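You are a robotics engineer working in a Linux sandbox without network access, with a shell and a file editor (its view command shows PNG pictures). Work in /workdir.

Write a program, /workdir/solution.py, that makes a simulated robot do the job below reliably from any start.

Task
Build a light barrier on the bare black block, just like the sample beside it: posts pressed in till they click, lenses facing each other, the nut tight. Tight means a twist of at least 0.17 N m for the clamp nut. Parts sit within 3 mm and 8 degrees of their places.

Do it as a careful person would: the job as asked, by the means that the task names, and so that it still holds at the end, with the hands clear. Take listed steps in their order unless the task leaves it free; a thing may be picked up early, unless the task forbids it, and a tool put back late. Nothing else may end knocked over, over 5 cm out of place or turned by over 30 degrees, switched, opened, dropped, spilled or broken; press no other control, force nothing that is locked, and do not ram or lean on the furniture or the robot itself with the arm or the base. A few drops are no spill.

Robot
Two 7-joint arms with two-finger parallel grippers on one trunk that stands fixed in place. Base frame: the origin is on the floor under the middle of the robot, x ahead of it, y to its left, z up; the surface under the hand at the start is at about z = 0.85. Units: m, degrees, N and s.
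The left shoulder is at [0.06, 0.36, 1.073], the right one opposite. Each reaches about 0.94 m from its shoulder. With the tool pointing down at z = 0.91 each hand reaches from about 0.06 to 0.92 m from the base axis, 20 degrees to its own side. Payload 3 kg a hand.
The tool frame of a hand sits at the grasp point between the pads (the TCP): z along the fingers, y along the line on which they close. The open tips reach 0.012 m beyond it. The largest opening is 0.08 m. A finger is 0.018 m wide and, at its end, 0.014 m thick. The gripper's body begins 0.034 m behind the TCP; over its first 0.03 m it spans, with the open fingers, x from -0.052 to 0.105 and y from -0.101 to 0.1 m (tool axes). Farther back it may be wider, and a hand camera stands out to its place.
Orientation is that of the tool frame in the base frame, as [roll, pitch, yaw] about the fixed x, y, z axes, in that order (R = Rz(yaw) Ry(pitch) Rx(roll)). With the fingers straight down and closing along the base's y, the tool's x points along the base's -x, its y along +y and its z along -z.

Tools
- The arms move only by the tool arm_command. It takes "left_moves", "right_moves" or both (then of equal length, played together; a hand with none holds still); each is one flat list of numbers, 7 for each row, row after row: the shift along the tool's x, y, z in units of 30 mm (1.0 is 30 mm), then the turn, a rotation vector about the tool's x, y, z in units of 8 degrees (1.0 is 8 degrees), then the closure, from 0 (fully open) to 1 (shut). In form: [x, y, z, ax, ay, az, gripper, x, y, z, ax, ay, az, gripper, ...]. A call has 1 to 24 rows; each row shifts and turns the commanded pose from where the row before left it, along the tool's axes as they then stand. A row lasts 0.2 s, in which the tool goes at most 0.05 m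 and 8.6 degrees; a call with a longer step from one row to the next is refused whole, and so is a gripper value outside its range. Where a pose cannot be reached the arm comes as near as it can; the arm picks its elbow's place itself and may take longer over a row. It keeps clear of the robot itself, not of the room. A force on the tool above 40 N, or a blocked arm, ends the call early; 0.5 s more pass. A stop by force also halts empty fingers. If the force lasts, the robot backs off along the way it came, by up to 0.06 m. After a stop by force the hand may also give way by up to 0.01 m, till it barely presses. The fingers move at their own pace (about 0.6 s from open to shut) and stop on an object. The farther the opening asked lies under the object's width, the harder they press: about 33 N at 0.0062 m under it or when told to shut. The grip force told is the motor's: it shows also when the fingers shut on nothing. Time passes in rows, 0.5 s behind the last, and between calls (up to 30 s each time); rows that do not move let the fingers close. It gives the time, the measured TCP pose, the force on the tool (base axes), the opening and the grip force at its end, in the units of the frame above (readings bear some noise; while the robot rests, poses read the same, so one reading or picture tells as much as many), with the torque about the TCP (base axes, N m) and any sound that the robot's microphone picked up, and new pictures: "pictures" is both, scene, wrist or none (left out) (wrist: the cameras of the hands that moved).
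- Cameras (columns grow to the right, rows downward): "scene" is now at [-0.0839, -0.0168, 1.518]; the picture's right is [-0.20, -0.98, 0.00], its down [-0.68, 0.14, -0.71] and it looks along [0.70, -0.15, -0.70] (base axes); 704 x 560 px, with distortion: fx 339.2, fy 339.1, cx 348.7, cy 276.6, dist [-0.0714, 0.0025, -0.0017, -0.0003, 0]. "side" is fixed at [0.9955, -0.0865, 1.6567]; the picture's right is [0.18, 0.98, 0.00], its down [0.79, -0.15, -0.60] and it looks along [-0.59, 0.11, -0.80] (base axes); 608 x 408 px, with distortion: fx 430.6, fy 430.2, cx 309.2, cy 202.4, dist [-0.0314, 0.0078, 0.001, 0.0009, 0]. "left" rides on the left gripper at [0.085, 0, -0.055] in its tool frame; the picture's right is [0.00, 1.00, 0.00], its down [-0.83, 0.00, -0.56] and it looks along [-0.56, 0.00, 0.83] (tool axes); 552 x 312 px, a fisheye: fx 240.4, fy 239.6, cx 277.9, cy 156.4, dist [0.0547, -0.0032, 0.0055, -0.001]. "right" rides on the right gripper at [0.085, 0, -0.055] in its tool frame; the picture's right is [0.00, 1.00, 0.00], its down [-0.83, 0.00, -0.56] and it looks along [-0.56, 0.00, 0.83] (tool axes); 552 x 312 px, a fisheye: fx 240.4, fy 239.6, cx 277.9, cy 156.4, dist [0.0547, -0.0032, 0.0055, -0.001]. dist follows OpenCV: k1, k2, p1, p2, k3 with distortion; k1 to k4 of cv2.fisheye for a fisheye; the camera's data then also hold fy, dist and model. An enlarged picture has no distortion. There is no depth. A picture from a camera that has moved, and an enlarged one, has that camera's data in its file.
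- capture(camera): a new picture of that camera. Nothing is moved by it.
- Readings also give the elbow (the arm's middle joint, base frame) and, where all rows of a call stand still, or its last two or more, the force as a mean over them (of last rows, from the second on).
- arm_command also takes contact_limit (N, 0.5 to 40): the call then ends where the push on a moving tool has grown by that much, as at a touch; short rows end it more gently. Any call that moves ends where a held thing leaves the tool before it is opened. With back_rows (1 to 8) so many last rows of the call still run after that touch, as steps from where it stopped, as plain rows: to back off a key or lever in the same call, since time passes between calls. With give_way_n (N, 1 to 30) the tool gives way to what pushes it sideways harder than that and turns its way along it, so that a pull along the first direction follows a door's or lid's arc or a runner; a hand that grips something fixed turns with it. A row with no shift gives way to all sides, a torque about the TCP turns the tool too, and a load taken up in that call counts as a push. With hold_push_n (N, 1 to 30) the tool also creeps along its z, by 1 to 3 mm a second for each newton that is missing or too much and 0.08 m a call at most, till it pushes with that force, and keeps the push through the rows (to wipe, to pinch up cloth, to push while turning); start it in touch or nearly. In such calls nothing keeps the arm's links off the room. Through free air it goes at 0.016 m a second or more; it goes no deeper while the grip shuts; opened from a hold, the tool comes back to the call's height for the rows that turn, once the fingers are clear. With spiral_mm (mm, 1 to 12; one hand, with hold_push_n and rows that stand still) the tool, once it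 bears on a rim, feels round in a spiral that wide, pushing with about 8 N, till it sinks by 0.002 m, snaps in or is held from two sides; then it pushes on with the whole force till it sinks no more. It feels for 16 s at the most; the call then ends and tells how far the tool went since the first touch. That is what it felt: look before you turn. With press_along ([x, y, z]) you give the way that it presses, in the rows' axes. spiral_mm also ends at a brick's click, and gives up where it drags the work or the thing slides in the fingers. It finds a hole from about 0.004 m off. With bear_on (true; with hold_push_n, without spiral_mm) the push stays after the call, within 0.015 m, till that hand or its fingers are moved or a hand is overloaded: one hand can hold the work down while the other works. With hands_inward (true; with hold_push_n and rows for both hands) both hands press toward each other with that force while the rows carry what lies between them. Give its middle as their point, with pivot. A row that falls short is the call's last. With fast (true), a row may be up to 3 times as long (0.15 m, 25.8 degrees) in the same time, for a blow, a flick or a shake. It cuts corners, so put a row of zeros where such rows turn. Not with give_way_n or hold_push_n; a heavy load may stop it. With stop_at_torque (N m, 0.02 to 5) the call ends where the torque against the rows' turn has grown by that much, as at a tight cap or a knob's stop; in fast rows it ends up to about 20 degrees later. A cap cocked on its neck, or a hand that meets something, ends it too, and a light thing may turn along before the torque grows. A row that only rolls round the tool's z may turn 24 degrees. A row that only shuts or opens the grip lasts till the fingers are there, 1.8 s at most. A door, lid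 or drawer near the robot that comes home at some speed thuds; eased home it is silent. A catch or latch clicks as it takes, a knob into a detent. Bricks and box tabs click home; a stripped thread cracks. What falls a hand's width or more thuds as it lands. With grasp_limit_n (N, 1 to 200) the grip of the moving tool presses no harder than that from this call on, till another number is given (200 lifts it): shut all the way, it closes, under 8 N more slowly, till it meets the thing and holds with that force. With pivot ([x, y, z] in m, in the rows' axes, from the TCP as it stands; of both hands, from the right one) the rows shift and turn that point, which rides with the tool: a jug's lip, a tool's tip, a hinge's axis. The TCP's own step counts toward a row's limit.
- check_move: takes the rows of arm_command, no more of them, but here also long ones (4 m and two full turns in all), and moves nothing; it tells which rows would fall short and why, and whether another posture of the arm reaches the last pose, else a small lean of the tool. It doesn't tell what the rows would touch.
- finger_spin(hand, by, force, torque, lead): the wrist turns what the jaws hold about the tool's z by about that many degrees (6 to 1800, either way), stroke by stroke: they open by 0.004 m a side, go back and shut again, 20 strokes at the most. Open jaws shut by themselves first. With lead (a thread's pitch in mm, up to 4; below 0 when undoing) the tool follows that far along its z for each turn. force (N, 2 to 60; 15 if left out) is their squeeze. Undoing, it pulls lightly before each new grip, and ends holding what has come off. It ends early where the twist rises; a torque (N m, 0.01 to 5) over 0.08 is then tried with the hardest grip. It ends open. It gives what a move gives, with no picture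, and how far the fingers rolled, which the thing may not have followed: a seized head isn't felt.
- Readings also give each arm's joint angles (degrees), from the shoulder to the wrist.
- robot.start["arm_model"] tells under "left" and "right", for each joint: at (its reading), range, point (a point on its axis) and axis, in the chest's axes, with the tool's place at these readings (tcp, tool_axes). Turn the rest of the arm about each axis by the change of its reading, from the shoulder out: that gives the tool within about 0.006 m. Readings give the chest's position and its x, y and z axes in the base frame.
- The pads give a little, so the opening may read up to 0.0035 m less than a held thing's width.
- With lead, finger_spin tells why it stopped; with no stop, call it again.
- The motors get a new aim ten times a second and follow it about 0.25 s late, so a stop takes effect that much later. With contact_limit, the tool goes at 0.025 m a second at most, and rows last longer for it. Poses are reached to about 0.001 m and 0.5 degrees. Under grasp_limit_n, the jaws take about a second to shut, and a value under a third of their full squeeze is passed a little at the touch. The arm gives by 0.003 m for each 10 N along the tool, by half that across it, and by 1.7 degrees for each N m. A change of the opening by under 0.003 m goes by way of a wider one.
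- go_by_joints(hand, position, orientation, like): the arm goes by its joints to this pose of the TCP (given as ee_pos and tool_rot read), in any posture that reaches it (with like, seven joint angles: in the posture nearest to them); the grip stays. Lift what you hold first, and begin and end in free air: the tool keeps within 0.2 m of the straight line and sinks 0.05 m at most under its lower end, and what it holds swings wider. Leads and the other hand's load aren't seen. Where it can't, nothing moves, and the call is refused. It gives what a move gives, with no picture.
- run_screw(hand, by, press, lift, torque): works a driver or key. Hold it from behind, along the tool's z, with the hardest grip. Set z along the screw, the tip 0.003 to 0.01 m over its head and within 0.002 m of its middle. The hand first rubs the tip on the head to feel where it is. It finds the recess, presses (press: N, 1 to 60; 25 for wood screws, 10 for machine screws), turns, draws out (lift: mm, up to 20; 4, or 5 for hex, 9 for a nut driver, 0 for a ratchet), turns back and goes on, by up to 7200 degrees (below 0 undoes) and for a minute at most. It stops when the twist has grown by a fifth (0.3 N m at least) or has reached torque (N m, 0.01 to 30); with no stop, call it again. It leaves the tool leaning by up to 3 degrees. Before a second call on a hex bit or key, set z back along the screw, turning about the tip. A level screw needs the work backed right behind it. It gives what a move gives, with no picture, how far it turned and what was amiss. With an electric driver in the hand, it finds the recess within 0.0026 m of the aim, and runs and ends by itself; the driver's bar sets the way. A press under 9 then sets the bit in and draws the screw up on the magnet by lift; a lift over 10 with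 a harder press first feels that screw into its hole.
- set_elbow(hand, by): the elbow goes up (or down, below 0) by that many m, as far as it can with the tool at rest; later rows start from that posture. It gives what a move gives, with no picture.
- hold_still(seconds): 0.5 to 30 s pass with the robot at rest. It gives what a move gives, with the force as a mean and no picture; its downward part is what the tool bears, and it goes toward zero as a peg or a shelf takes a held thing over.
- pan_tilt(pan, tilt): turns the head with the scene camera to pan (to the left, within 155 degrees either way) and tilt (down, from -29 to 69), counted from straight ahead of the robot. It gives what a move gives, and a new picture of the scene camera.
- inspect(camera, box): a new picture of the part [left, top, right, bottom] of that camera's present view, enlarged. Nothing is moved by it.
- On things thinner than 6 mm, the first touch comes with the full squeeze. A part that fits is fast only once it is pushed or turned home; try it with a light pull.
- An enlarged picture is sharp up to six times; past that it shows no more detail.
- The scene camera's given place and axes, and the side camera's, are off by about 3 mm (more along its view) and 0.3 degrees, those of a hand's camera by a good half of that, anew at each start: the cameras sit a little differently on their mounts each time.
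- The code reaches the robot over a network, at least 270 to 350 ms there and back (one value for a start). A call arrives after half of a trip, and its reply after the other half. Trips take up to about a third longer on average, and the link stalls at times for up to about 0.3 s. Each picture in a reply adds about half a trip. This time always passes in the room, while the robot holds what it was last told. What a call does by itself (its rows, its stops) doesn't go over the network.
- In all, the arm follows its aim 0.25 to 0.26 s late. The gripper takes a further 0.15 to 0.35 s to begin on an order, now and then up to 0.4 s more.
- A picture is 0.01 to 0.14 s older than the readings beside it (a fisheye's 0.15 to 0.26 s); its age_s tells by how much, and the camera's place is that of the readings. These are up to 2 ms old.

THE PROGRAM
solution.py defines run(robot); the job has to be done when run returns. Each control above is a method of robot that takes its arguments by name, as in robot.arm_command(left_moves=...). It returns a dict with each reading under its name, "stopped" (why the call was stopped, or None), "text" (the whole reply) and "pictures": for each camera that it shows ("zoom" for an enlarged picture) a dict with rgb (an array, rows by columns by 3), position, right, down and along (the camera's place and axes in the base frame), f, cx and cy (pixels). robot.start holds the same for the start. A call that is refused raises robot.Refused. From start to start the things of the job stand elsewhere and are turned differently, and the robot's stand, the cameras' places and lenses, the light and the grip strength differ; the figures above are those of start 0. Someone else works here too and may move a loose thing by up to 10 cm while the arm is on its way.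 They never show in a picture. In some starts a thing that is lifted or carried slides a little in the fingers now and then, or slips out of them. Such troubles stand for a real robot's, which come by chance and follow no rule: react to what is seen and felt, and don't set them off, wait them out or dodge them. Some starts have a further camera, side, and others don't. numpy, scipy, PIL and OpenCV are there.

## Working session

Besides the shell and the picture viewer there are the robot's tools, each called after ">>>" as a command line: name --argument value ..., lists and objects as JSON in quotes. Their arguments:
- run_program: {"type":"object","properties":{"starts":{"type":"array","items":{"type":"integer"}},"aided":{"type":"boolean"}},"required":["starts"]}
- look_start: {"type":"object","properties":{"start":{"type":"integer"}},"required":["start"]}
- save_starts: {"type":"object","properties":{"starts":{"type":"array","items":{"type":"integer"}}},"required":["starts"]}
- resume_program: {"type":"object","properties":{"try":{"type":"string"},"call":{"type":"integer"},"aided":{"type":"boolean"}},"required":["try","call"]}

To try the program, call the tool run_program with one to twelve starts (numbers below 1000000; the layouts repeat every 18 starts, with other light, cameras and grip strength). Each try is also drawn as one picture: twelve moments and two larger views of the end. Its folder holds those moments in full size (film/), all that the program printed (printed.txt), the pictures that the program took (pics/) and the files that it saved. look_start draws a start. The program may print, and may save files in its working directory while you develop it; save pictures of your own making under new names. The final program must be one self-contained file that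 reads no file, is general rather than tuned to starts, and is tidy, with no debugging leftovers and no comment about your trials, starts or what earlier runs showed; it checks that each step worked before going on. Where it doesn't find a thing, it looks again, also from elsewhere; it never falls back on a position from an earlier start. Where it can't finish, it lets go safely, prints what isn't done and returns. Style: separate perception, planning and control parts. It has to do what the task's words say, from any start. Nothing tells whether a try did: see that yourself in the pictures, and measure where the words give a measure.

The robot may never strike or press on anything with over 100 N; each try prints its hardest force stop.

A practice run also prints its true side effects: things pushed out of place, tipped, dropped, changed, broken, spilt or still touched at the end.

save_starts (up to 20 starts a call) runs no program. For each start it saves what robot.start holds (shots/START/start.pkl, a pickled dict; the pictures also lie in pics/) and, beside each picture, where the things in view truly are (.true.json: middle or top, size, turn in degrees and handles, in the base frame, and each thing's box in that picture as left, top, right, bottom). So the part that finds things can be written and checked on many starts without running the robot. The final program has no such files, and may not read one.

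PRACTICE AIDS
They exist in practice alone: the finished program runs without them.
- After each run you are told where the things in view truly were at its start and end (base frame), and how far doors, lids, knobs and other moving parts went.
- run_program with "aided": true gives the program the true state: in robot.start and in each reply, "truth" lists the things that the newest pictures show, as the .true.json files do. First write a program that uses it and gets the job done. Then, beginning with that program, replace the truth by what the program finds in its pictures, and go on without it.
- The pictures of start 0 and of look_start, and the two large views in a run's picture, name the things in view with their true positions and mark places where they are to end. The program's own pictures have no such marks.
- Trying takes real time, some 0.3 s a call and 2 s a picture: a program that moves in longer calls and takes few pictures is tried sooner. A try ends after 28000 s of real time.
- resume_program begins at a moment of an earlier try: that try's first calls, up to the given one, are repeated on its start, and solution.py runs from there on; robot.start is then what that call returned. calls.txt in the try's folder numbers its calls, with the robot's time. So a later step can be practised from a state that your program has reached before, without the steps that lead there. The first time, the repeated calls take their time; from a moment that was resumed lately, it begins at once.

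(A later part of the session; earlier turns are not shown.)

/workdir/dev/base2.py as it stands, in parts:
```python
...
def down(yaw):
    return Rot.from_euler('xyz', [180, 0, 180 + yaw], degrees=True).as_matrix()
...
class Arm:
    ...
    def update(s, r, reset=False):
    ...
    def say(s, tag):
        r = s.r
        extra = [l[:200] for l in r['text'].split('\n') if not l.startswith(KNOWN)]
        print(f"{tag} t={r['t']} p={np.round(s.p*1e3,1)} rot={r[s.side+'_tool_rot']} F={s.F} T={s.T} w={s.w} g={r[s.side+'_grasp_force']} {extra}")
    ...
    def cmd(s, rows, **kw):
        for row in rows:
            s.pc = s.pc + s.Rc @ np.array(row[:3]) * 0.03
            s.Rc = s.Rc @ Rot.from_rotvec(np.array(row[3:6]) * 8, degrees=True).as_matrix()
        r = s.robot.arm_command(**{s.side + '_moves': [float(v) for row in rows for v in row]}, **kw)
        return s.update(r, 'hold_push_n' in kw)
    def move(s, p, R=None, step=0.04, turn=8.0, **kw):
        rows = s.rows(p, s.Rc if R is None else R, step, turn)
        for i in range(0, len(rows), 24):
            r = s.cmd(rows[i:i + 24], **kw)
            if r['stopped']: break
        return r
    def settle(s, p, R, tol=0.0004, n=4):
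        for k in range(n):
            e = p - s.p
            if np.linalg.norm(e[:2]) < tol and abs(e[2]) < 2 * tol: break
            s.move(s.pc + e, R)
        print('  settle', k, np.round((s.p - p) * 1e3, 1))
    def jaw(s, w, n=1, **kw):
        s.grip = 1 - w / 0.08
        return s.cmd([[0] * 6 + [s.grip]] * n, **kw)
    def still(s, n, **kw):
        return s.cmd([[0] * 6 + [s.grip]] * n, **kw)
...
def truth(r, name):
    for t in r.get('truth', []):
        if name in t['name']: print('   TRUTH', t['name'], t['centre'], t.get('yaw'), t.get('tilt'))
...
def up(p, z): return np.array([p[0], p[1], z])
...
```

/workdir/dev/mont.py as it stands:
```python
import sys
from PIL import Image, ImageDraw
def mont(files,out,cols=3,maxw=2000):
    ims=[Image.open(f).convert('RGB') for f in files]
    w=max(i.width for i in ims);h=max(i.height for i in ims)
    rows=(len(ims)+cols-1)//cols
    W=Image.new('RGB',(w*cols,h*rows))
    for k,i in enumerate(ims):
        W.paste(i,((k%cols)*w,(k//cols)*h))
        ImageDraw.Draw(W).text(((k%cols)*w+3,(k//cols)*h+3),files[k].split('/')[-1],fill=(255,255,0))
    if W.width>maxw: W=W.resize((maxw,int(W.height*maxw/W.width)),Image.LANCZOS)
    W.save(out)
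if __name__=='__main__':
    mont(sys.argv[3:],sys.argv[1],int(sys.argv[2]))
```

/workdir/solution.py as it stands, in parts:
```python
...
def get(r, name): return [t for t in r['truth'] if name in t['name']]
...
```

>>> resume_program --try "008_start0" --call 91 --aided true

```text
start 0: the program ran to its end; ended at 243 s after 57 calls; force stops 0; side effects: none; picture: runs/009_start0/film.png
truly, at the start (base frame, m): barrier block middle [0.491, 0.044, 0.884], turned -136.0 degrees; sender head middle [0.521, -0.072, 0.86], turned -3.0 degrees; receiver head middle [0.731, -0.104, 0.86], turned 8.0 degrees; fibre amplifier middle [0.297, 0.101, 0.859], turned -91.0 degrees; clamp strap middle [0.351, 0.044, 0.854], turned -20.0 degrees; acrylic post middle [0.607, -0.013, 0.888], turned -45.0 degrees; acrylic post middle [0.641, -0.046, 0.888], turned -45.0 degrees; clamp nut middle [0.453, -0.08, 0.857], turned -53.0 degrees; controller power switch middle [0.664, 0.382, 0.973], turned to 18.0 degrees (shut -18.0, open 18.0); zero button middle [0.732, 0.308, 0.959], slid to -0.0 (shut 0.0, open 0.003); bulb test button middle [0.778, 0.262, 0.959], slid to -0.0 (shut 0.0, open 0.003); seat cable plug middle [0.665, 0.266, 0.878], turned -45.0 degrees; gate cable plug middle [0.618, 0.314, 0.878], turned -45.0 degrees; holder cable plug middle [0.713, 0.218, 0.878], turned -45.0 degrees; post holder middle [0.624, -0.03, 0.86], turned -45.0 degrees; sample barrier middle [0.389, 0.215, 0.9], turned -58.0 degrees
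truly, at the end (base frame, m): barrier block middle [0.489, 0.045, 0.884], turned -139.0 degrees; sender head middle [0.531, 0.052, 0.94], turned -139.0 degrees; receiver head middle [0.731, -0.104, 0.86], turned 8.0 degrees; fibre amplifier middle [0.495, 0.074, 0.887], turned -139.0 degrees; clamp strap middle [0.462, 0.044, 0.9], turned -139.0 degrees; acrylic post middle [0.533, 0.055, 0.909], turned -138.0 degrees; acrylic post middle [0.641, -0.046, 0.888], turned -45.0 degrees; clamp nut middle [0.464, 0.047, 0.914], turned -144.0 degrees; post holder middle [0.624, -0.03, 0.86], turned -45.0 degrees; sample barrier middle [0.389, 0.215, 0.9], turned -58.0 degrees; holder cable plug middle [0.713, 0.218, 0.878], turned -45.0 degrees; seat cable plug middle [0.665, 0.266, 0.878], turned -45.0 degrees; gate cable plug middle [0.618, 0.314, 0.878], turned -45.0 degrees; holder sensor cable middle [0.802, 0.025, 0.861]; bulb test button middle [0.778, 0.262, 0.959], slid to -0.0 (shut 0.0, open 0.003); zero button middle [0.732, 0.308, 0.959], slid to -0.0 (shut 0.0, open 0.003)
truly, parts that move: controller power switch turns from -18 (shut) to 18 (open) degrees: 18 at the start, 18 to 18 on the way, 18 at the end; zero button slides from 0 (shut) to 3 (open) mm: -0 at the start, -0 to -0 on the way, -0 at the end; bulb test button slides from 0 (shut) to 3 (open) mm: -0 at the start, -0 to -0 on the way, -0 at the end
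.2 -0.4]
push t=236.6 p=[533.1  54.2 945.5] rot=[179.4, -0.5, 41.2] F=[-0.3  0.8 15.1] T=[0.06 0.11 0.04] w=0.0157 g=32.5 []
   err [-0.5 -0.4 -0.5]
push t=239.1 p=[533.3  54.  945.5] rot=[179.3, -0.5, 41.2] F=[-2.3  3.5 20.1] T=[ 0.04  0.12 -0.01] w=0.0157 g=32.9 []
   err [-0.3 -0.6 -0.5]
   TRUTH acrylic post [0.533, 0.055, 0.909] -138.0 0
   TRUTH acrylic post [0.641, -0.046, 0.888] -45.0 0
   TRUTH post holder [0.624, -0.03, 0.86] -45.0 0
   TRUTH sender head [0.531, 0.052, 0.94] -139.0 0
.
.
.
.
.
.
.
.
.
.
.
.
.
.
.
.
.
.
.
.
.
.
.
.
.
.
.
.
.
.
.
.
.
.
.
.
.
.
.
.
.
.
.
.
.
.
.
.
.
.
.
.
.
.
.
.
.
.
.
.
.
.
.
.
.
.
.
.
.
.
.
.
.
.
.
.
.
.
.
.
.
.
.
.
.
.
.
.
.
.
.
.
.
.
.
.
.
.
.
.
.
.
.
.
.
.
.
.
.
.
.
.
.
.
.
.
.
.
.
.
.
.
.
.
.
.
.
.
.
.
.
.
.
.
.
.
.
.
.
.
.
.
.
.
.
.
.
.
.
.
.
.
.
.
.
.
.
.
.
.
.
.
.
.
.
.
.
.
.
.
.
.
.
.
.
.
.
.
.
.
.
.
.
.
.
.
.
.
.
.
.
.
.
.
.
.
.
.
.
.
.
.
.
.
.
.
.
.
.
.
.
.
.
.
.
.
.
.
.
.
.
.
.
.
.
.
.
.
.
.
.
.
.
.
.
.
.
.
.
.
.
.
.
.
.
.
.
.
.
.
.
.
.
.
.
.
.
.
.
.
.
.
.
.
.
.
.
.
.
.
.
.
.
.
.
.
.
.
.
.
.
.
.
.
.
.
.
.
.
.
.
.
.
.
.
.
.
.
.
.
.
.
.
.
.
.
.
.
.
.
.
.
.
.
.
.
.
.
.
.
.
.
.
.
.
.
.
.
.
.
.
.
.
.
.
.
.
.
.
.
.
.
.
.
.
.
.
.
.
.
.
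.
.
.
.
.
.
.
.
.
.
.
.
.
.
.
.
.
.
.
.
.
.
.
.
.
.
.
.
.
.
.
.
.
.
.
.
.
.
.
.
.
.
.
.
.
.
.
.
.
.
.
.
.
.
.
.
.
.
.
.
.
.
.
.
.
.
.
.
.
.
.
.
.
.
.
.
.
.
.
.
.
.
.
.
.
.
.
.
.
.
.
.
.
.
.
.
.
.
.
.
.
.
.
.
.
.
.
.
.
.
.
.
.
.
.
.
.
.
.
.
.
.
.
.
.
.
.
.
.
.
.
.
.
.
.
.
.
.
.
.
.
.
.
.
.
.
.
.
.
.
.
.
.
.
.
.
.
.
.
.
.
.
.
.
.
.
.
.
.
.
.
.
.
.
.
.
.
.
.
.
.
.
.
.
.
.
.
.
.
.
.
.
.
.
.
.
.
.
.
.
.
.
.
.
.
.
.
.
.
.
.
.
.
.
.
.
.
.
.
.
.
.
.
.
.
.
.
.
.
.
.
.
.
.
.
.
.
.
.
.
.
.
.
.
.
.
.
.
.
.
.
.
.
.
.
.
.
.
.
.
.
.
.
.
.
.
.
.
.
.
.
.
.
.
.
.
.
.
.
.
.
.
.
.
.
.
.
.
.
.
.
.
.
.
.
.
.
.
.
.
.
.
.
.
.
.
.
.
.
.
.
.
.
.
.
.
.
.
.
.
.
.
.
.
.
.
.
.
.
.
.
.
.
.
.
.
.
.
.
.
.
.
.
.
.
.
.
.
.
.
.
.
.
.
.
.
.
.
.
.
.
.
.
.
.
.
.
.
.
.
.
.
.
.
.
.
.
.
.
.
.
.
.
.
.
.
.
.
.
.
.
.
.
.
.
.
.
.
.
.
.
.
.
.
.
.
.
.
.
.
.
.
.
.
.
.
.
.
.
.
.
.
.
.
.
.
.
.
.
.
.
.
.
.
.
.
.
.
.
.
.
.
.
.
.
.
.
.
.
.
.
.
.
.
.
.
.
.
.
.
.
.
.
.
.
.
.
.
.
.
.
.
.
.
.
.
.
.
.
.
.
.
.
.
.
.
.
.
.
.
.
.
.
.
.
.
.
.
.
.
.
.
.
.
.
.
.
.
.
.
.
.
.
.
.
.
.
.
.
.
.
.
.
.
.
.
.
.
.
.
.
.
.
.
.
.
.
.
.
.
.
.
.
.
.
.
.
.
.
.
.
.
.
.
.
.
.
.
.
.
.
.
.
.
.
.
.
.
.
.
.
.
.
.
.
.
.
.
.
.
.
.
.
.
.
.
.
.
.
.
.
.
.
.
.
.
.
.
.
.
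.
.
.
.
.
.
.
.
.
.
.
.
.
.
.
.
.
.
.
.
.
.
.
.
.
.
.
.
.
.
.
.
.
.
.
.
.
.
.
.
.
.
.
.
.
.
.
.
.
```

```bash
cd /workdir; grep -v '^\.\?$' runs/009_start0/printed.txt | sed 's/; the commanded pose.*//' | cut -c1-260; python3 dev/mont.py pics/a.png 3 $(ls runs/009_start0/pics/*zoom.png | tail -6)
```

```text
start t=151.0 p=[466.9  44.3 917.7] rot=[-179.9, 0.1, -159.4] F=[-0.3 -0.7  0.1] T=[ 0.    0.   -0.01] w=0.0229 g=32.8 []
turn t=152.9 p=[469.3  43.3 918.1] rot=[-179.8, 0.4, 156.9] F=[ 4.8 -1.5  0.6] T=[-0.04  0.    0.  ] w=0.0229 g=32.4 ['stopped in row 6 (left hand): the torque grew by the amount asked
   TRUTH clamp nut [0.466, 0.045, 0.914] -128.0 0
   TRUTH barrier block [0.491, 0.044, 0.884] -136.0 0
step t=156.1 p=[469.2  43.1 918.1] rot=[-179.8, 0.6, 153.0] F=[ 3.6 -3.5  0.9] T=[0.06 0.   0.03] w=0.0229 g=33.0 []
step t=158.9 p=[469.   43.2 918.2] rot=[-179.7, 0.8, 149.8] F=[ 5.2 -3.4 -1. ] T=[-0.12 -0.12  0.35] w=0.023 g=32.8 []
   TRUTH clamp nut [0.465, 0.045, 0.914] -135.0 0
   TRUTH barrier block [0.49, 0.044, 0.884] -137.0 0
step t=162.1 p=[469.4  42.9 918.2] rot=[-179.6, 0.6, 145.4] F=[ 5.  -2.   0.1] T=[-0.18 -0.1   0.35] w=0.023 g=33.3 []
step t=164.9 p=[469.5  42.6 918.2] rot=[-179.9, 0.9, 141.6] F=[ 4.3 -3.9 -0.7] T=[-0.27  0.03  0.41] w=0.0226 g=33.1 []
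   TRUTH clamp nut [0.464, 0.047, 0.914] -144.0 0
   TRUTH barrier block [0.489, 0.045, 0.884] -139.0 0
up t=168.9 p=[469.2  43.1 988.9] rot=[-179.8, 0.3, 141.2] F=[ 0.5 -0.2 -0.7] T=[-0.05  0.    0.02] w=0.0334 g=0.1 []
   TRUTH clamp nut [0.464, 0.047, 0.914] -144.0 0
   TRUTH barrier block [0.489, 0.045, 0.884] -139.0 0
  settle 2 [-0.1 -0.3  0.2]
gripped t=177.4 p=[607.4 -12.6 902.2] rot=[179.9, -0.2, 135.0] F=[0.8 0.3 0.8] T=[0.04 0.   0.01] w=0.0156 g=33.4 []
lifted t=178.9 p=[603.7 -12.4 989.7] rot=[179.9, -0.2, 135.0] F=[-0.2 -0.2 -1.1] T=[0.02 0.03 0.01] w=0.0156 g=33.5 []
  settle 3 [ 0.6  0.5 -0.2]
spiral t=191.7 p=[533.7  54.8 922.2] rot=[180.0, -0.1, 41.5] F=[0.5 0.9 0. ] T=[-0.03  0.01  0.04] w=0.0156 g=32.9 ['the left tool went since the first touch: [-0.0006, 0.0, -0.0007]', 'heard: snap', 'stopped in row 5 (left hand): it sank and bears again, or i
   err [0.1 0.2 0.2]
push t=194.2 p=[533.7  54.8 922.2] rot=[180.0, -0.2, 41.5] F=[-1.7  1.8  8.8] T=[0.03 0.06 0.  ] w=0.0156 g=32.8 []
   err [0.1 0.2 0.2]
push t=196.6 p=[533.8  54.8 922.1] rot=[180.0, -0.2, 41.5] F=[-4.2  3.2 16.4] T=[0.04 0.1  0.01] w=0.0156 g=32.3 []
   err [0.2 0.2 0.1]
push t=199.1 p=[533.8  54.8 922.1] rot=[179.9, -0.2, 41.4] F=[-6.   4.5 19.8] T=[0.03 0.14 0.01] w=0.0156 g=33.2 []
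   err [0.2 0.2 0.1]
push t=201.5 p=[533.9  54.8 922. ] rot=[179.9, -0.2, 41.5] F=[-7.8  5.3 24.3] T=[0.01 0.19 0.07] w=0.0156 g=33.2 []
   err [0.3 0.2 0. ]
   TRUTH acrylic post [0.533, 0.055, 0.909] -138.0 0
   TRUTH acrylic post [0.641, -0.046, 0.888] -45.0 0
   TRUTH post holder [0.624, -0.03, 0.86] -45.0 0
  settle 1 [ 0.2  0.2 -0.5]
gripped t=215.2 p=[517.  -71.7 865.5] rot=[-179.9, 0.0, 177.2] F=[ 0.5 -0.3 -0.7] T=[0.   0.   0.01] w=0.0157 g=33.2 []
lifted t=216.9 p=[517.7 -74.3 991.9] rot=[-179.9, -0.1, 177.2] F=[ 0.1  0.1 -0.3] T=[ 0.03  0.   -0.04] w=0.0157 g=33.1 []
  settle 2 [-0.   0.1  0.3]
spiral t=231.6 p=[532.9  54.5 945.6] rot=[179.4, -0.4, 41.2] F=[ 1.8 -1.2  0.5] T=[ 0.02 -0.03  0.01] w=0.0157 g=33.0 ['the left tool went since the first touch: [-0.0007, 0.0001, 0.0001]', 'stopped in row 5 (left hand): it sank and bears again, or is held fro
   err [-0.7 -0.1 -0.4]
push t=234.1 p=[533.   54.4 945.6] rot=[179.4, -0.4, 41.2] F=[ 0.2  0.2 10.7] T=[0.03 0.07 0.03] w=0.0157 g=32.9 []
   err [-0.6 -0.2 -0.4]
push t=236.6 p=[533.1  54.2 945.5] rot=[179.4, -0.5, 41.2] F=[-0.3  0.8 15.1] T=[0.06 0.11 0.04] w=0.0157 g=32.5 []
   err [-0.5 -0.4 -0.5]
push t=239.1 p=[533.3  54.  945.5] rot=[179.3, -0.5, 41.2] F=[-2.3  3.5 20.1] T=[ 0.04  0.12 -0.01] w=0.0157 g=32.9 []
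   err [-0.3 -0.6 -0.5]
   TRUTH acrylic post [0.533, 0.055, 0.909] -138.0 0
   TRUTH acrylic post [0.641, -0.046, 0.888] -45.0 0
   TRUTH post holder [0.624, -0.03, 0.86] -45.0 0
   TRUTH sender head [0.531, 0.052, 0.94] -139.0 0
```

View /workdir/pics/a.png

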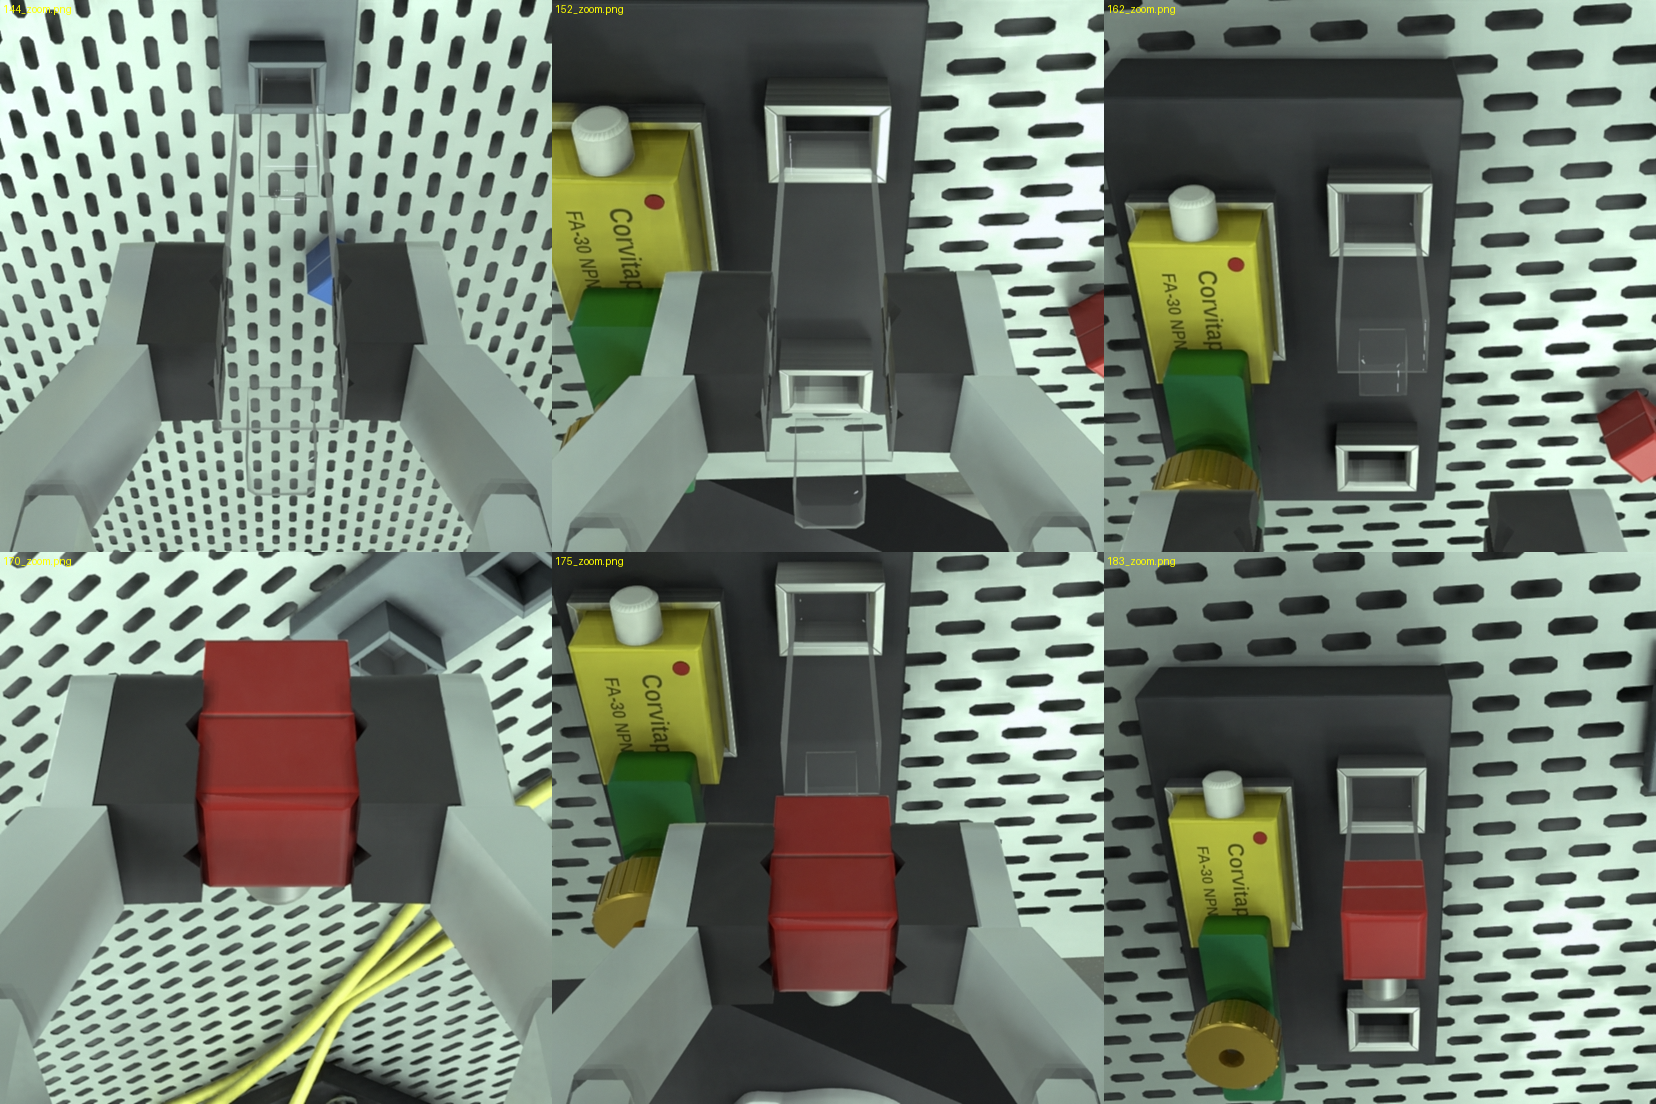

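```bash
cd /workdir
cat > dev/ex4.py <<'EOF'
def roll(L, deg, step=24, lead=0.0, **kw):
    n = int(np.ceil(abs(deg) / step))
    return L.cmd([[0, 0, lead * deg / 360 / n / 30, 0, 0, deg / n / 8, L.grip]] * n, **kw)
def run(robot):
    L = Arm(robot, 'left'); L.say('start')
    P = np.array([0.4661, 0.0448, 0.9245])
    for k in range(6):
        L.jaw(0.032)
        yaw = (L.r['left_tool_rot'][2] - 180 + 200) % 360 - 200
        roll(L, -(20 - yaw)); L.move(P, down(20)); L.settle(P, down(20), n=2)
        L.jaw(0, grasp_limit_n=8); L.say('grip')
        r = roll(L, 210, step=10, lead=1.0, stop_at_torque=0.08); L.say('turn')
        r2 = robot.capture(camera='left'); truth(r2, 'nut'); truth(r2, 'block')
        if r['stopped']: break
        P[2] -= 0.0005
    L.jaw(0.032); L.move(P, down(-40)); L.settle(P, down(-40), n=2)
    L.jaw(0, grasp_limit_n=200); L.say('grip')
    for k in range(12):
        roll(L, 2, step=2); L.still(3); L.say('step')
        if k % 2 == 1: r = robot.capture(camera='left'); truth(r, 'nut'); truth(r, 'block')
    L.jaw(0.034); L.move(up(L.p, 0.99))
EOF
cat dev/base2.py dev/ex4.py > solution.py
```

```text
(no output)
```

>>> resume_program --try "008_start0" --call 91 --aided true

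```text
start 0: the program ran to its end; ended at 247 s after 67 calls; force stops 0; side effects: none; picture: runs/010_start0/film.png
truly, at the start (base frame, m): barrier block middle [0.491, 0.044, 0.884], turned -136.0 degrees; sender head middle [0.521, -0.072, 0.86], turned -3.0 degrees; receiver head middle [0.731, -0.104, 0.86], turned 8.0 degrees; fibre amplifier middle [0.297, 0.101, 0.859], turned -91.0 degrees; clamp strap middle [0.351, 0.044, 0.854], turned -20.0 degrees; acrylic post middle [0.607, -0.013, 0.888], turned -45.0 degrees; acrylic post middle [0.641, -0.046, 0.888], turned -45.0 degrees; clamp nut middle [0.453, -0.08, 0.857], turned -53.0 degrees; controller power switch middle [0.664, 0.382, 0.973], turned to 18.0 degrees (shut -18.0, open 18.0); zero button middle [0.732, 0.308, 0.959], slid to -0.0 (shut 0.0, open 0.003); bulb test button middle [0.778, 0.262, 0.959], slid to -0.0 (shut 0.0, open 0.003); seat cable plug middle [0.665, 0.266, 0.878], turned -45.0 degrees; gate cable plug middle [0.618, 0.314, 0.878], turned -45.0 degrees; holder cable plug middle [0.713, 0.218, 0.878], turned -45.0 degrees; post holder middle [0.624, -0.03, 0.86], turned -45.0 degrees; sample barrier middle [0.389, 0.215, 0.9], turned -58.0 degrees
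truly, at the end (base frame, m): barrier block middle [0.491, 0.043, 0.884], turned -136.0 degrees; sender head middle [0.521, -0.072, 0.86], turned -3.0 degrees; receiver head middle [0.731, -0.104, 0.86], turned 8.0 degrees; fibre amplifier middle [0.496, 0.073, 0.887], turned -136.0 degrees; clamp strap middle [0.464, 0.042, 0.9], turned -136.0 degrees; acrylic post middle [0.607, -0.013, 0.888], turned -45.0 degrees; acrylic post middle [0.641, -0.046, 0.888], turned -45.0 degrees; clamp nut middle [0.466, 0.045, 0.912], turned -72.0 degrees; post holder middle [0.624, -0.03, 0.86], turned -45.0 degrees; sample barrier middle [0.389, 0.215, 0.9], turned -58.0 degrees; seat cable plug middle [0.665, 0.266, 0.878], turned -45.0 degrees; holder cable plug middle [0.713, 0.218, 0.878], turned -45.0 degrees; gate cable plug middle [0.618, 0.314, 0.878], turned -45.0 degrees; holder sensor cable middle [0.802, 0.025, 0.861]; zero button middle [0.732, 0.308, 0.959], slid to -0.0 (shut 0.0, open 0.003); gate sensor cable middle [0.817, -0.015, 0.857]
truly, parts that move: controller power switch turns from -18 (shut) to 18 (open) degrees: 18 at the start, 18 to 18 on the way, 18 at the end; zero button slides from 0 (shut) to 3 (open) mm: -0 at the start, -0 to -0 on the way, -0 at the end; bulb test button slides from 0 (shut) to 3 (open) mm: -0 at the start, -0 to -0 on the way, -0 at the end
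  44.4 922.4] rot=[-179.9, 0.1, 144.0] F=[0.  1.  0.5] T=[0.   0.02 0.06] w=0.023 g=9.4 ['stopped in row 7 (left hand): the torque grew by the amount asked; the commanded pose is now the measured one']
   TRUTH clamp nut [0.466, 0.044, 0.912] -51.0 0
   TRUTH barrier block [0.491, 0.043, 0.884] -136.0 0
  settle 1 [-0.1  0.6  0.4]
grip t=211.0 p=[465.5  44.9 923.4] rot=[-179.8, 0.1, 139.7] F=[-1.7 -1.5 -0.1] T=[-0.02  0.1   0.01] w=0.0228 g=32.6 []
step t=213.5 p=[465.6  44.9 923.4] rot=[-179.7, 0.1, 137.7] F=[-0.6 -2.2 -0.3] T=[-0.01  0.05  0.04] w=0.0228 g=32.7 []
step t=216.1 p=[465.6  44.9 923.4] rot=[-179.8, -0.2, 135.5] F=[-4.2  0.2  0.6] T=[0.03 0.01 0.08] w=0.0228 g=32.8 []
   TRUTH clamp nut [0.466, 0.045, 0.912] -56.0 0
   TRUTH barrier block [0.491, 0.043, 0.884] -136.0 0
step t=219.1 p=[465.6  44.9 923.4] rot=[-179.7, -0.2, 133.6] F=[-1.6  0.5  2.8] T=[0.   0.09 0.05] w=0.0228 g=32.5 []
step t=221.5 p=[465.6  44.9 923.4] rot=[-179.8, 0.1, 131.6] F=[-0.2 -0.5  0.1] T=[-0.03 -0.01  0.05] w=0.0228 g=32.9 []
   TRUTH clamp nut [0.466, 0.045, 0.912] -60.0 0
   TRUTH barrier block [0.491, 0.043, 0.884] -136.0 0
step t=224.6 p=[465.6  44.9 923.4] rot=[-179.9, 0.0, 129.7] F=[-3.4  0.8 -0.5] T=[ 0.05 -0.1   0.03] w=0.0228 g=32.9 []
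step t=227.0 p=[465.6  44.9 923.4] rot=[-180.0, 0.0, 127.7] F=[-3.3  0.7  0.9] T=[ 0.04 -0.05  0.07] w=0.0227 g=33.3 []
   TRUTH clamp nut [0.466, 0.045, 0.912] -64.0 0
   TRUTH barrier block [0.491, 0.043, 0.884] -136.0 0
step t=230.1 p=[465.6  44.9 923.4] rot=[179.9, -0.1, 125.8] F=[-4.1  1.6  0.9] T=[ 0.05 -0.03  0.12] w=0.0227 g=33.3 []
step t=232.7 p=[465.7  44.9 923.4] rot=[179.9, -0.1, 123.9] F=[-2.8  1.5  3.3] T=[0.   0.   0.19] w=0.0228 g=33.7 []
   TRUTH clamp nut [0.466, 0.045, 0.912] -68.0 0
   TRUTH barrier block [0.491, 0.043, 0.884] -136.0 0
step t=235.8 p=[465.7  44.9 923.4] rot=[179.8, -0.1, 122.0] F=[-3.8  2.9  0.9] T=[0.01 0.   0.1 ] w=0.0228 g=33.1 []
step t=238.3 p=[466.   44.7 923.4] rot=[-179.9, 0.0, 119.9] F=[-2.1  0.1  0. ] T=[0.   0.13 0.16] w=0.0228 g=33.2 []
   TRUTH clamp nut [0.466, 0.045, 0.912] -71.0 0
   TRUTH barrier block [0.491, 0.043, 0.884] -136.0 0
step t=241.4 p=[466.1  44.5 923.4] rot=[-179.9, -0.1, 118.0] F=[-3.5  0.5  0.7] T=[ 0.05 -0.02  0.12] w=0.0228 g=33.5 []
step t=243.9 p=[465.9  44.8 923.4] rot=[-179.9, -0.1, 115.9] F=[-1.  -3.2  0.6] T=[-0.02  0.    0.18] w=0.0229 g=32.9 []
   TRUTH clamp nut [0.466, 0.045, 0.912] -72.0 0
   TRUTH barrier block [0.491, 0.043, 0.884] -136.0 0
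```

```bash
cd /workdir; sed 's/; the commanded pose.*//' runs/010_start0/printed.txt | cut -c1-220 | head -36
```

```text
start t=151.0 p=[466.9  44.3 917.7] rot=[-179.9, 0.1, -159.4] F=[-0.3 -0.7  0.1] T=[ 0.    0.   -0.01] w=0.0229 g=32.8 []
  settle 1 [ 0.6  0.9 -0.1]
grip t=158.9 p=[466.7  44.7 924.6] rot=[-179.9, -0.1, -160.0] F=[ 2.8 -3.4  0.1] T=[-0.02  0.    0.02] w=0.023 g=9.7 []
turn t=163.9 p=[465.7  44.5 924.1] rot=[179.8, 0.0, -10.6] F=[ 0.5 -6.9 -0.1] T=[-0.02 -0.01 -0.03] w=0.023 g=9.5 []
   TRUTH clamp nut [0.466, 0.044, 0.914] 65.0 0
   TRUTH barrier block [0.491, 0.043, 0.884] -136.0 0
  settle 1 [-0.2  0.  -0.5]
grip t=173.2 p=[466.1  44.4 923.7] rot=[-180.0, 0.1, -160.2] F=[ 0.  -0.1 -0.3] T=[ 0.01 -0.02  0.  ] w=0.0227 g=9.2 []
turn t=178.2 p=[466.6  44.3 923.3] rot=[179.9, 0.1, -10.6] F=[ 4.2 -4.2  0.6] T=[ 0.01 -0.01  0.  ] w=0.0227 g=9.7 []
   TRUTH clamp nut [0.466, 0.044, 0.913] -145.0 0
   TRUTH barrier block [0.491, 0.043, 0.884] -136.0 0
  settle 1 [-0.1  0.   0.3]
grip t=187.3 p=[466.3  44.3 924.1] rot=[179.9, -0.1, -159.8] F=[ 0.8  0.6 -0.3] T=[ 0.01  0.   -0.01] w=0.0234 g=9.5 []
turn t=192.4 p=[466.1  44.3 923.4] rot=[-179.9, 0.1, -10.3] F=[-0.3 -3.5  0.5] T=[ 0.02 -0.03  0.  ] w=0.0234 g=8.8 []
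   TRUTH clamp nut [0.466, 0.044, 0.913] 5.0 0
   TRUTH barrier block [0.491, 0.043, 0.884] -136.0 0
  settle 1 [0.4 0.3 0.4]
grip t=202.2 p=[466.7  44.7 922.5] rot=[180.0, 0.0, -159.8] F=[ 2.9 -1.5  0.8] T=[ 0.01  0.02 -0.01] w=0.023 g=9.2 []
turn t=204.6 p=[466.2  44.4 922.4] rot=[-179.9, 0.1, 144.0] F=[0.  1.  0.5] T=[0.   0.02 0.06] w=0.023 g=9.4 ['stopped in row 7 (left hand): the torque grew by the amount asked
   TRUTH clamp nut [0.466, 0.044, 0.912] -51.0 0
   TRUTH barrier block [0.491, 0.043, 0.884] -136.0 0
  settle 1 [-0.1  0.6  0.4]
grip t=211.0 p=[465.5  44.9 923.4] rot=[-179.8, 0.1, 139.7] F=[-1.7 -1.5 -0.1] T=[-0.02  0.1   0.01] w=0.0228 g=32.6 []
step t=213.5 p=[465.6  44.9 923.4] rot=[-179.7, 0.1, 137.7] F=[-0.6 -2.2 -0.3] T=[-0.01  0.05  0.04] w=0.0228 g=32.7 []
step t=216.1 p=[465.6  44.9 923.4] rot=[-179.8, -0.2, 135.5] F=[-4.2  0.2  0.6] T=[0.03 0.01 0.08] w=0.0228 g=32.8 []
   TRUTH clamp nut [0.466, 0.045, 0.912] -56.0 0
   TRUTH barrier block [0.491, 0.043, 0.884] -136.0 0
step t=219.1 p=[465.6  44.9 923.4] rot=[-179.7, -0.2, 133.6] F=[-1.6  0.5  2.8] T=[0.   0.09 0.05] w=0.0228 g=32.5 []
step t=221.5 p=[465.6  44.9 923.4] rot=[-179.8, 0.1, 131.6] F=[-0.2 -0.5  0.1] T=[-0.03 -0.01  0.05] w=0.0228 g=32.9 []
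   TRUTH clamp nut [0.466, 0.045, 0.912] -60.0 0
   TRUTH barrier block [0.491, 0.043, 0.884] -136.0 0
step t=224.6 p=[465.6  44.9 923.4] rot=[-179.9, 0.0, 129.7] F=[-3.4  0.8 -0.5] T=[ 0.05 -0.1   0.03] w=0.0228 g=32.9 []
step t=227.0 p=[465.6  44.9 923.4] rot=[-180.0, 0.0, 127.7] F=[-3.3  0.7  0.9] T=[ 0.04 -0.05  0.07] w=0.0227 g=33.3 []
   TRUTH clamp nut [0.466, 0.045, 0.912] -64.0 0
   TRUTH barrier block [0.491, 0.043, 0.884] -136.0 0
step t=230.1 p=[465.6  44.9 923.4] rot=[179.9, -0.1, 125.8] F=[-4.1  1.6  0.9] T=[ 0.05 -0.03  0.12] w=0.0227 g=33.3 []
```

```bash
cd /workdir; tail -5 runs/010_start0/calls.txt; cat > dev/ex4.py <<'EOF'
def roll(L, deg, step=24, lead=0.0, **kw):
    n = int(np.ceil(abs(deg) / step))
    return L.cmd([[0, 0, lead * deg / 360 / n / 30, 0, 0, deg / n / 8, L.grip]] * n, **kw)
def tr(robot):
    r = robot.capture(camera='left'); return [(t['yaw']) for t in r['truth'] if 'nut' in t['name'] or 'block' in t['name']]
def run(robot):
    L = Arm(robot, 'left')
    def rep(tag): print(tag, L.r['t'], L.r['left_tool_rot'][2], L.F, L.T, L.r['left_grasp_force'], L.w, tr(robot), (L.r['stopped'] or '')[:60], L.r.get('heard'), [l for l in L.r['text'].split('\n') if 'heard' in l or 'rolled' in l])
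    for k in range(8):
        L.cmd([[0, 0, 0, 0, 0, 2 / 8, 1]] * 2 + [[0] * 6 + [1]] * 3); rep('step')
    L.cmd([[0, 0, 0, 0, 0, 2 / 8, 1]] * 15, stop_at_torque=0.15); rep('stop')
    L.jaw(0.032); L.jaw(0); rep('regrip')
    L.cmd([[0, 0, 0, 0, 0, 2 / 8, 1]] * 15, stop_at_torque=0.25); rep('stop')
    L.update(robot.finger_spin(hand='left', by=40, torque=0.3), True); rep('spin')
    print(list(L.r))
EOF
cat dev/base2.py dev/ex4.py > solution.py
```

```text
154 242.4 s arm_command
155 243.9 s arm_command
156 244.3 s capture
157 245.9 s arm_command
158 247.1 s arm_command
```

>>> resume_program --try "010_start0" --call 155 --aided true

```text
start 0: the program ran to its end; ended at 278 s after 25 calls; force stops 0; side effects: none; picture: runs/011_start0/film.png
truly, at the start (base frame, m): barrier block middle [0.491, 0.044, 0.884], turned -136.0 degrees; sender head middle [0.521, -0.072, 0.86], turned -3.0 degrees; receiver head middle [0.731, -0.104, 0.86], turned 8.0 degrees; fibre amplifier middle [0.297, 0.101, 0.859], turned -91.0 degrees; clamp strap middle [0.351, 0.044, 0.854], turned -20.0 degrees; acrylic post middle [0.607, -0.013, 0.888], turned -45.0 degrees; acrylic post middle [0.641, -0.046, 0.888], turned -45.0 degrees; clamp nut middle [0.453, -0.08, 0.857], turned -53.0 degrees; controller power switch middle [0.664, 0.382, 0.973], turned to 18.0 degrees (shut -18.0, open 18.0); zero button middle [0.732, 0.308, 0.959], slid to -0.0 (shut 0.0, open 0.003); bulb test button middle [0.778, 0.262, 0.959], slid to -0.0 (shut 0.0, open 0.003); seat cable plug middle [0.665, 0.266, 0.878], turned -45.0 degrees; gate cable plug middle [0.618, 0.314, 0.878], turned -45.0 degrees; holder cable plug middle [0.713, 0.218, 0.878],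 turned -45.0 degrees; post holder middle [0.624, -0.03, 0.86], turned -45.0 degrees; sample barrier middle [0.389, 0.215, 0.9], turned -58.0 degrees
truly, at the end (base frame, m): barrier block middle [0.491, 0.044, 0.884], turned -136.0 degrees; sender head middle [0.521, -0.072, 0.86], turned -3.0 degrees; receiver head middle [0.731, -0.104, 0.86], turned 8.0 degrees; fibre amplifier middle [0.496, 0.073, 0.887], turned -136.0 degrees; clamp strap middle [0.464, 0.042, 0.9], turned -136.0 degrees; acrylic post middle [0.607, -0.013, 0.888], turned -45.0 degrees; acrylic post middle [0.641, -0.046, 0.888], turned -45.0 degrees; clamp nut middle [0.466, 0.045, 0.912], turned -74.0 degrees; post holder middle [0.624, -0.03, 0.86], turned -45.0 degrees; sample barrier middle [0.389, 0.215, 0.9], turned -58.0 degrees; seat cable plug middle [0.665, 0.266, 0.878], turned -45.0 degrees; holder cable plug middle [0.713, 0.218, 0.878], turned -45.0 degrees; gate cable plug middle [0.618, 0.314, 0.878], turned -45.0 degrees; holder sensor cable middle [0.802, 0.025, 0.861]; gate sensor cable middle [0.817, -0.015, 0.857]; zero button middle [0.732, 0.308, 0.959], slid to -0.0 (shut 0.0, open 0.003)
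truly, parts that move: controller power switch turns from -18 (shut) to 18 (open) degrees: 18 at the start, 18 to 18 on the way, 18 at the end; zero button slides from 0 (shut) to 3 (open) mm: -0 at the start, -0 to -0 on the way, -0 at the end; bulb test button slides from 0 (shut) to 3 (open) mm: -0 at the start, -0 to -0 on the way, -0 at the end
step 244.0 111.9 [ 1.3  0.  -0.5] [-0.04  0.06  0.19] 32.2 0.0227 [-136.0, -72.0]  None []
step 246.4 107.7 [-0.3  0.4  0.7] [0.   0.05 0.14] 33.0 0.023 [-136.0, -73.0]  None []
step 248.8 103.8 [ 0.5 -0.4  0.3] [0.01 0.03 0.15] 33.0 0.023 [-136.0, -73.0]  None []
step 251.1 99.6 [-0.6 -0.1  0.3] [-0.01  0.03  0.01] 32.4 0.0229 [-136.0, -73.0]  None []
step 253.5 95.8 [ 0.6  0.3 -0.8] [0.   0.01 0.03] 33.0 0.0226 [-136.0, -73.0]  None []
step 256.0 92.1 [-0.3  0.3  2.1] [0.04 0.02 0.06] 33.2 0.0225 [-136.0, -73.0]  None []
step 258.4 88.3 [-1.5  0.9  1.5] [-0.03 -0.05  0.19] 33.1 0.0226 [-136.0, -73.0]  None []
step 260.7 83.9 [-1.9  1.2  1.4] [-0.01  0.03  0.21] 33.0 0.0227 [-136.0, -74.0]  None []
stop 265.5 56.8 [-0.9 -0.2  0.3] [-0.03 -0.02 -0.01] 32.4 0.0228 [-136.0, -74.0] stopped in row 15 (left hand): the torque grew by the amount None []
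regrip 269.0 56.9 [-0.1  0.4  0.2] [0.03 0.02 0.01] 33.2 0.0227 [-136.0, -74.0]  None []
stop 270.7 56.2 [0.4 0.1 0.3] [0.   0.01 0.04] 33.3 0.0227 [-136.0, -74.0] stopped in row 2 (left hand): the torque grew by the amount  None []
spin 277.1 15.9 [-1.   0.1  0.1] [ 0.03  0.02 -0.01] 0.1 0.0367 [-136.0, -74.0]  None ['fingers rolled: 40.0']
['stopped', 'text', 't', 'left_ee_pos', 'left_tool_rot', 'left_ft_force', 'left_mean force', 'left_wrist_torque', 'left_grip_width', 'left_grasp_force', 'left_joint angles', 'left_elbow', 'right_ee_pos', 'right_tool_rot', 'right_ft_force', 'right_mean force', 'right_wrist_torque', 'right_grip_width', 'right_grasp_force', 'right_joint angles', 'right_elbow', 'chest position', 'chest axes', 'head pan, tilt', 'fingers rolled', 'strokes', 'truth', 'pictures']
```

```bash
cd /workdir; cat > dev/ex4.py <<'EOF'
def tr(robot):
    r = robot.capture(camera='left'); return [(t['yaw']) for t in r['truth'] if 'nut' in t['name'] or 'block' in t['name']]
def run(robot):
    L = Arm(robot, 'left')
    def rep(tag): print(tag, L.r['left_tool_rot'][2], L.T[2], L.w, tr(robot), (L.r['stopped'] or '')[:18], [l for l in L.r['text'].split('\n') if 'heard' in l])
    def test(lim, step, n):
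        L.jaw(0.032); L.jaw(0); y = L.r['left_tool_rot'][2]
        L.cmd([[0, 0, 0, 0, 0, step / 8, 1]] * n, stop_at_torque=lim); rep(f'lim {lim} step {step} from {y}')
    test(0.2, 1, 12); test(0.3, 1, 20); test(0.3, 1, 20); test(0.4, 2, 20); test(0.5, 2, 20); test(0.6, 8, 8)
    test(0.3, -1, 12); test(0.2, -1, 12); test(0.15, -1, 12); test(0.1, -1, 12);  test(0.1, -1, 12)
    test(0.1, 1, 20); test(0.17, 1, 20); test(0.17, 1, 20); test(0.25, 1, 20); test(0.25, 1, 20); test(0.33, 1, 20)
EOF
cat dev/base2.py dev/ex4.py > solution.py
```

```text
(no output)
```

>>> resume_program --try "010_start0" --call 155 --aided true

```text
start 0: the program ran to its end; ended at 348 s after 68 calls; force stops 0; side effects: bg nut is still touched; picture: runs/012_start0/film.png
truly, at the start (base frame, m): barrier block middle [0.491, 0.044, 0.884], turned -136.0 degrees; sender head middle [0.521, -0.072, 0.86], turned -3.0 degrees; receiver head middle [0.731, -0.104, 0.86], turned 8.0 degrees; fibre amplifier middle [0.297, 0.101, 0.859], turned -91.0 degrees; clamp strap middle [0.351, 0.044, 0.854], turned -20.0 degrees; acrylic post middle [0.607, -0.013, 0.888], turned -45.0 degrees; acrylic post middle [0.641, -0.046, 0.888], turned -45.0 degrees; clamp nut middle [0.453, -0.08, 0.857], turned -53.0 degrees; controller power switch middle [0.664, 0.382, 0.973], turned to 18.0 degrees (shut -18.0, open 18.0); zero button middle [0.732, 0.308, 0.959], slid to -0.0 (shut 0.0, open 0.003); bulb test button middle [0.778, 0.262, 0.959], slid to -0.0 (shut 0.0, open 0.003); seat cable plug middle [0.665, 0.266, 0.878], turned -45.0 degrees; gate cable plug middle [0.618, 0.314, 0.878], turned -45.0 degrees; holder cable plug middle [0.713, 0.218, 0.878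], turned -45.0 degrees; post holder middle [0.624, -0.03, 0.86], turned -45.0 degrees; sample barrier middle [0.389, 0.215, 0.9], turned -58.0 degrees
truly, at the end (base frame, m): barrier block middle [0.491, 0.044, 0.884], turned -136.0 degrees; sender head middle [0.521, -0.072, 0.86], turned -3.0 degrees; receiver head middle [0.731, -0.104, 0.86], turned 8.0 degrees; fibre amplifier middle [0.496, 0.073, 0.887], turned -136.0 degrees; clamp strap middle [0.464, 0.042, 0.9], turned -136.0 degrees; acrylic post middle [0.607, -0.013, 0.888], turned -45.0 degrees; acrylic post middle [0.641, -0.046, 0.888], turned -45.0 degrees; clamp nut middle [0.466, 0.045, 0.912], turned -75.0 degrees; post holder middle [0.624, -0.03, 0.86], turned -45.0 degrees; sample barrier middle [0.389, 0.215, 0.9], turned -58.0 degrees; seat cable plug middle [0.665, 0.266, 0.878], turned -45.0 degrees; holder cable plug middle [0.713, 0.218, 0.878], turned -45.0 degrees; gate cable plug middle [0.618, 0.314, 0.878], turned -45.0 degrees; holder sensor cable middle [0.802, 0.025, 0.861]; gate sensor cable middle [0.817, -0.015, 0.857]; zero button middle [0.732, 0.308, 0.959], slid to -0.0 (shut 0.0, open 0.003)
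truly, parts that move: controller power switch turns from -18 (shut) to 18 (open) degrees: 18 at the start, 18 to 18 on the way, 18 at the end; zero button slides from 0 (shut) to 3 (open) mm: -0 at the start, -0 to -0 on the way, -0 at the end; bulb test button slides from 0 (shut) to 3 (open) mm: -0 at the start, -0 to -0 on the way, -0 at the end
lim 0.2 step 1 from 115.8 114.4 0.01 0.0229 [-136.0, -72.0] stopped in row 3 ( []
lim 0.3 step 1 from 114.5 94.8 0.06 0.0224 [-136.0, -73.0]  []
lim 0.3 step 1 from 94.7 89.1 0.02 0.0228 [-136.0, -73.0] stopped in row 7 ( []
lim 0.4 step 2 from 89.2 49.6 0.17 0.0231 [-136.0, -75.0]  []
lim 0.5 step 2 from 49.0 9.2 0.07 0.023 [-136.0, -75.0]  []
lim 0.6 step 8 from 9.2 -54.8 0.06 0.0226 [-136.0, -76.0]  []
lim 0.3 step -1 from -54.9 -43.2 -0.15 0.0233 [-136.0, -75.0]  []
lim 0.2 step -1 from -43.0 -30.8 0.0 0.0227 [-136.0, -74.0]  []
lim 0.15 step -1 from -30.8 -29.7 0.2 0.0225 [-136.0, -74.0] stopped in row 3 ( []
lim 0.1 step -1 from -29.9 -29.1 0.09 0.0227 [-136.0, -74.0] stopped in row 3 ( []
lim 0.1 step -1 from -29.4 -29.2 0.08 0.0225 [-136.0, -74.0] stopped in row 2 ( []
lim 0.1 step 1 from -29.2 -29.5 -0.03 0.0223 [-136.0, -74.0] stopped in row 2 ( []
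lim 0.17 step 1 from -29.4 -30.1 -0.09 0.0228 [-136.0, -74.0] stopped in row 3 ( []
lim 0.17 step 1 from -30.0 -30.6 -0.11 0.0224 [-136.0, -74.0] stopped in row 3 ( []
lim 0.25 step 1 from -30.6 -31.5 -0.09 0.0228 [-136.0, -74.0] stopped in row 3 ( []
lim 0.25 step 1 from -31.5 -31.9 -0.07 0.0226 [-136.0, -74.0] stopped in row 3 ( []
lim 0.33 step 1 from -31.8 -32.9 0.04 0.0226 [-136.0, -75.0] stopped in row 3 ( []
```

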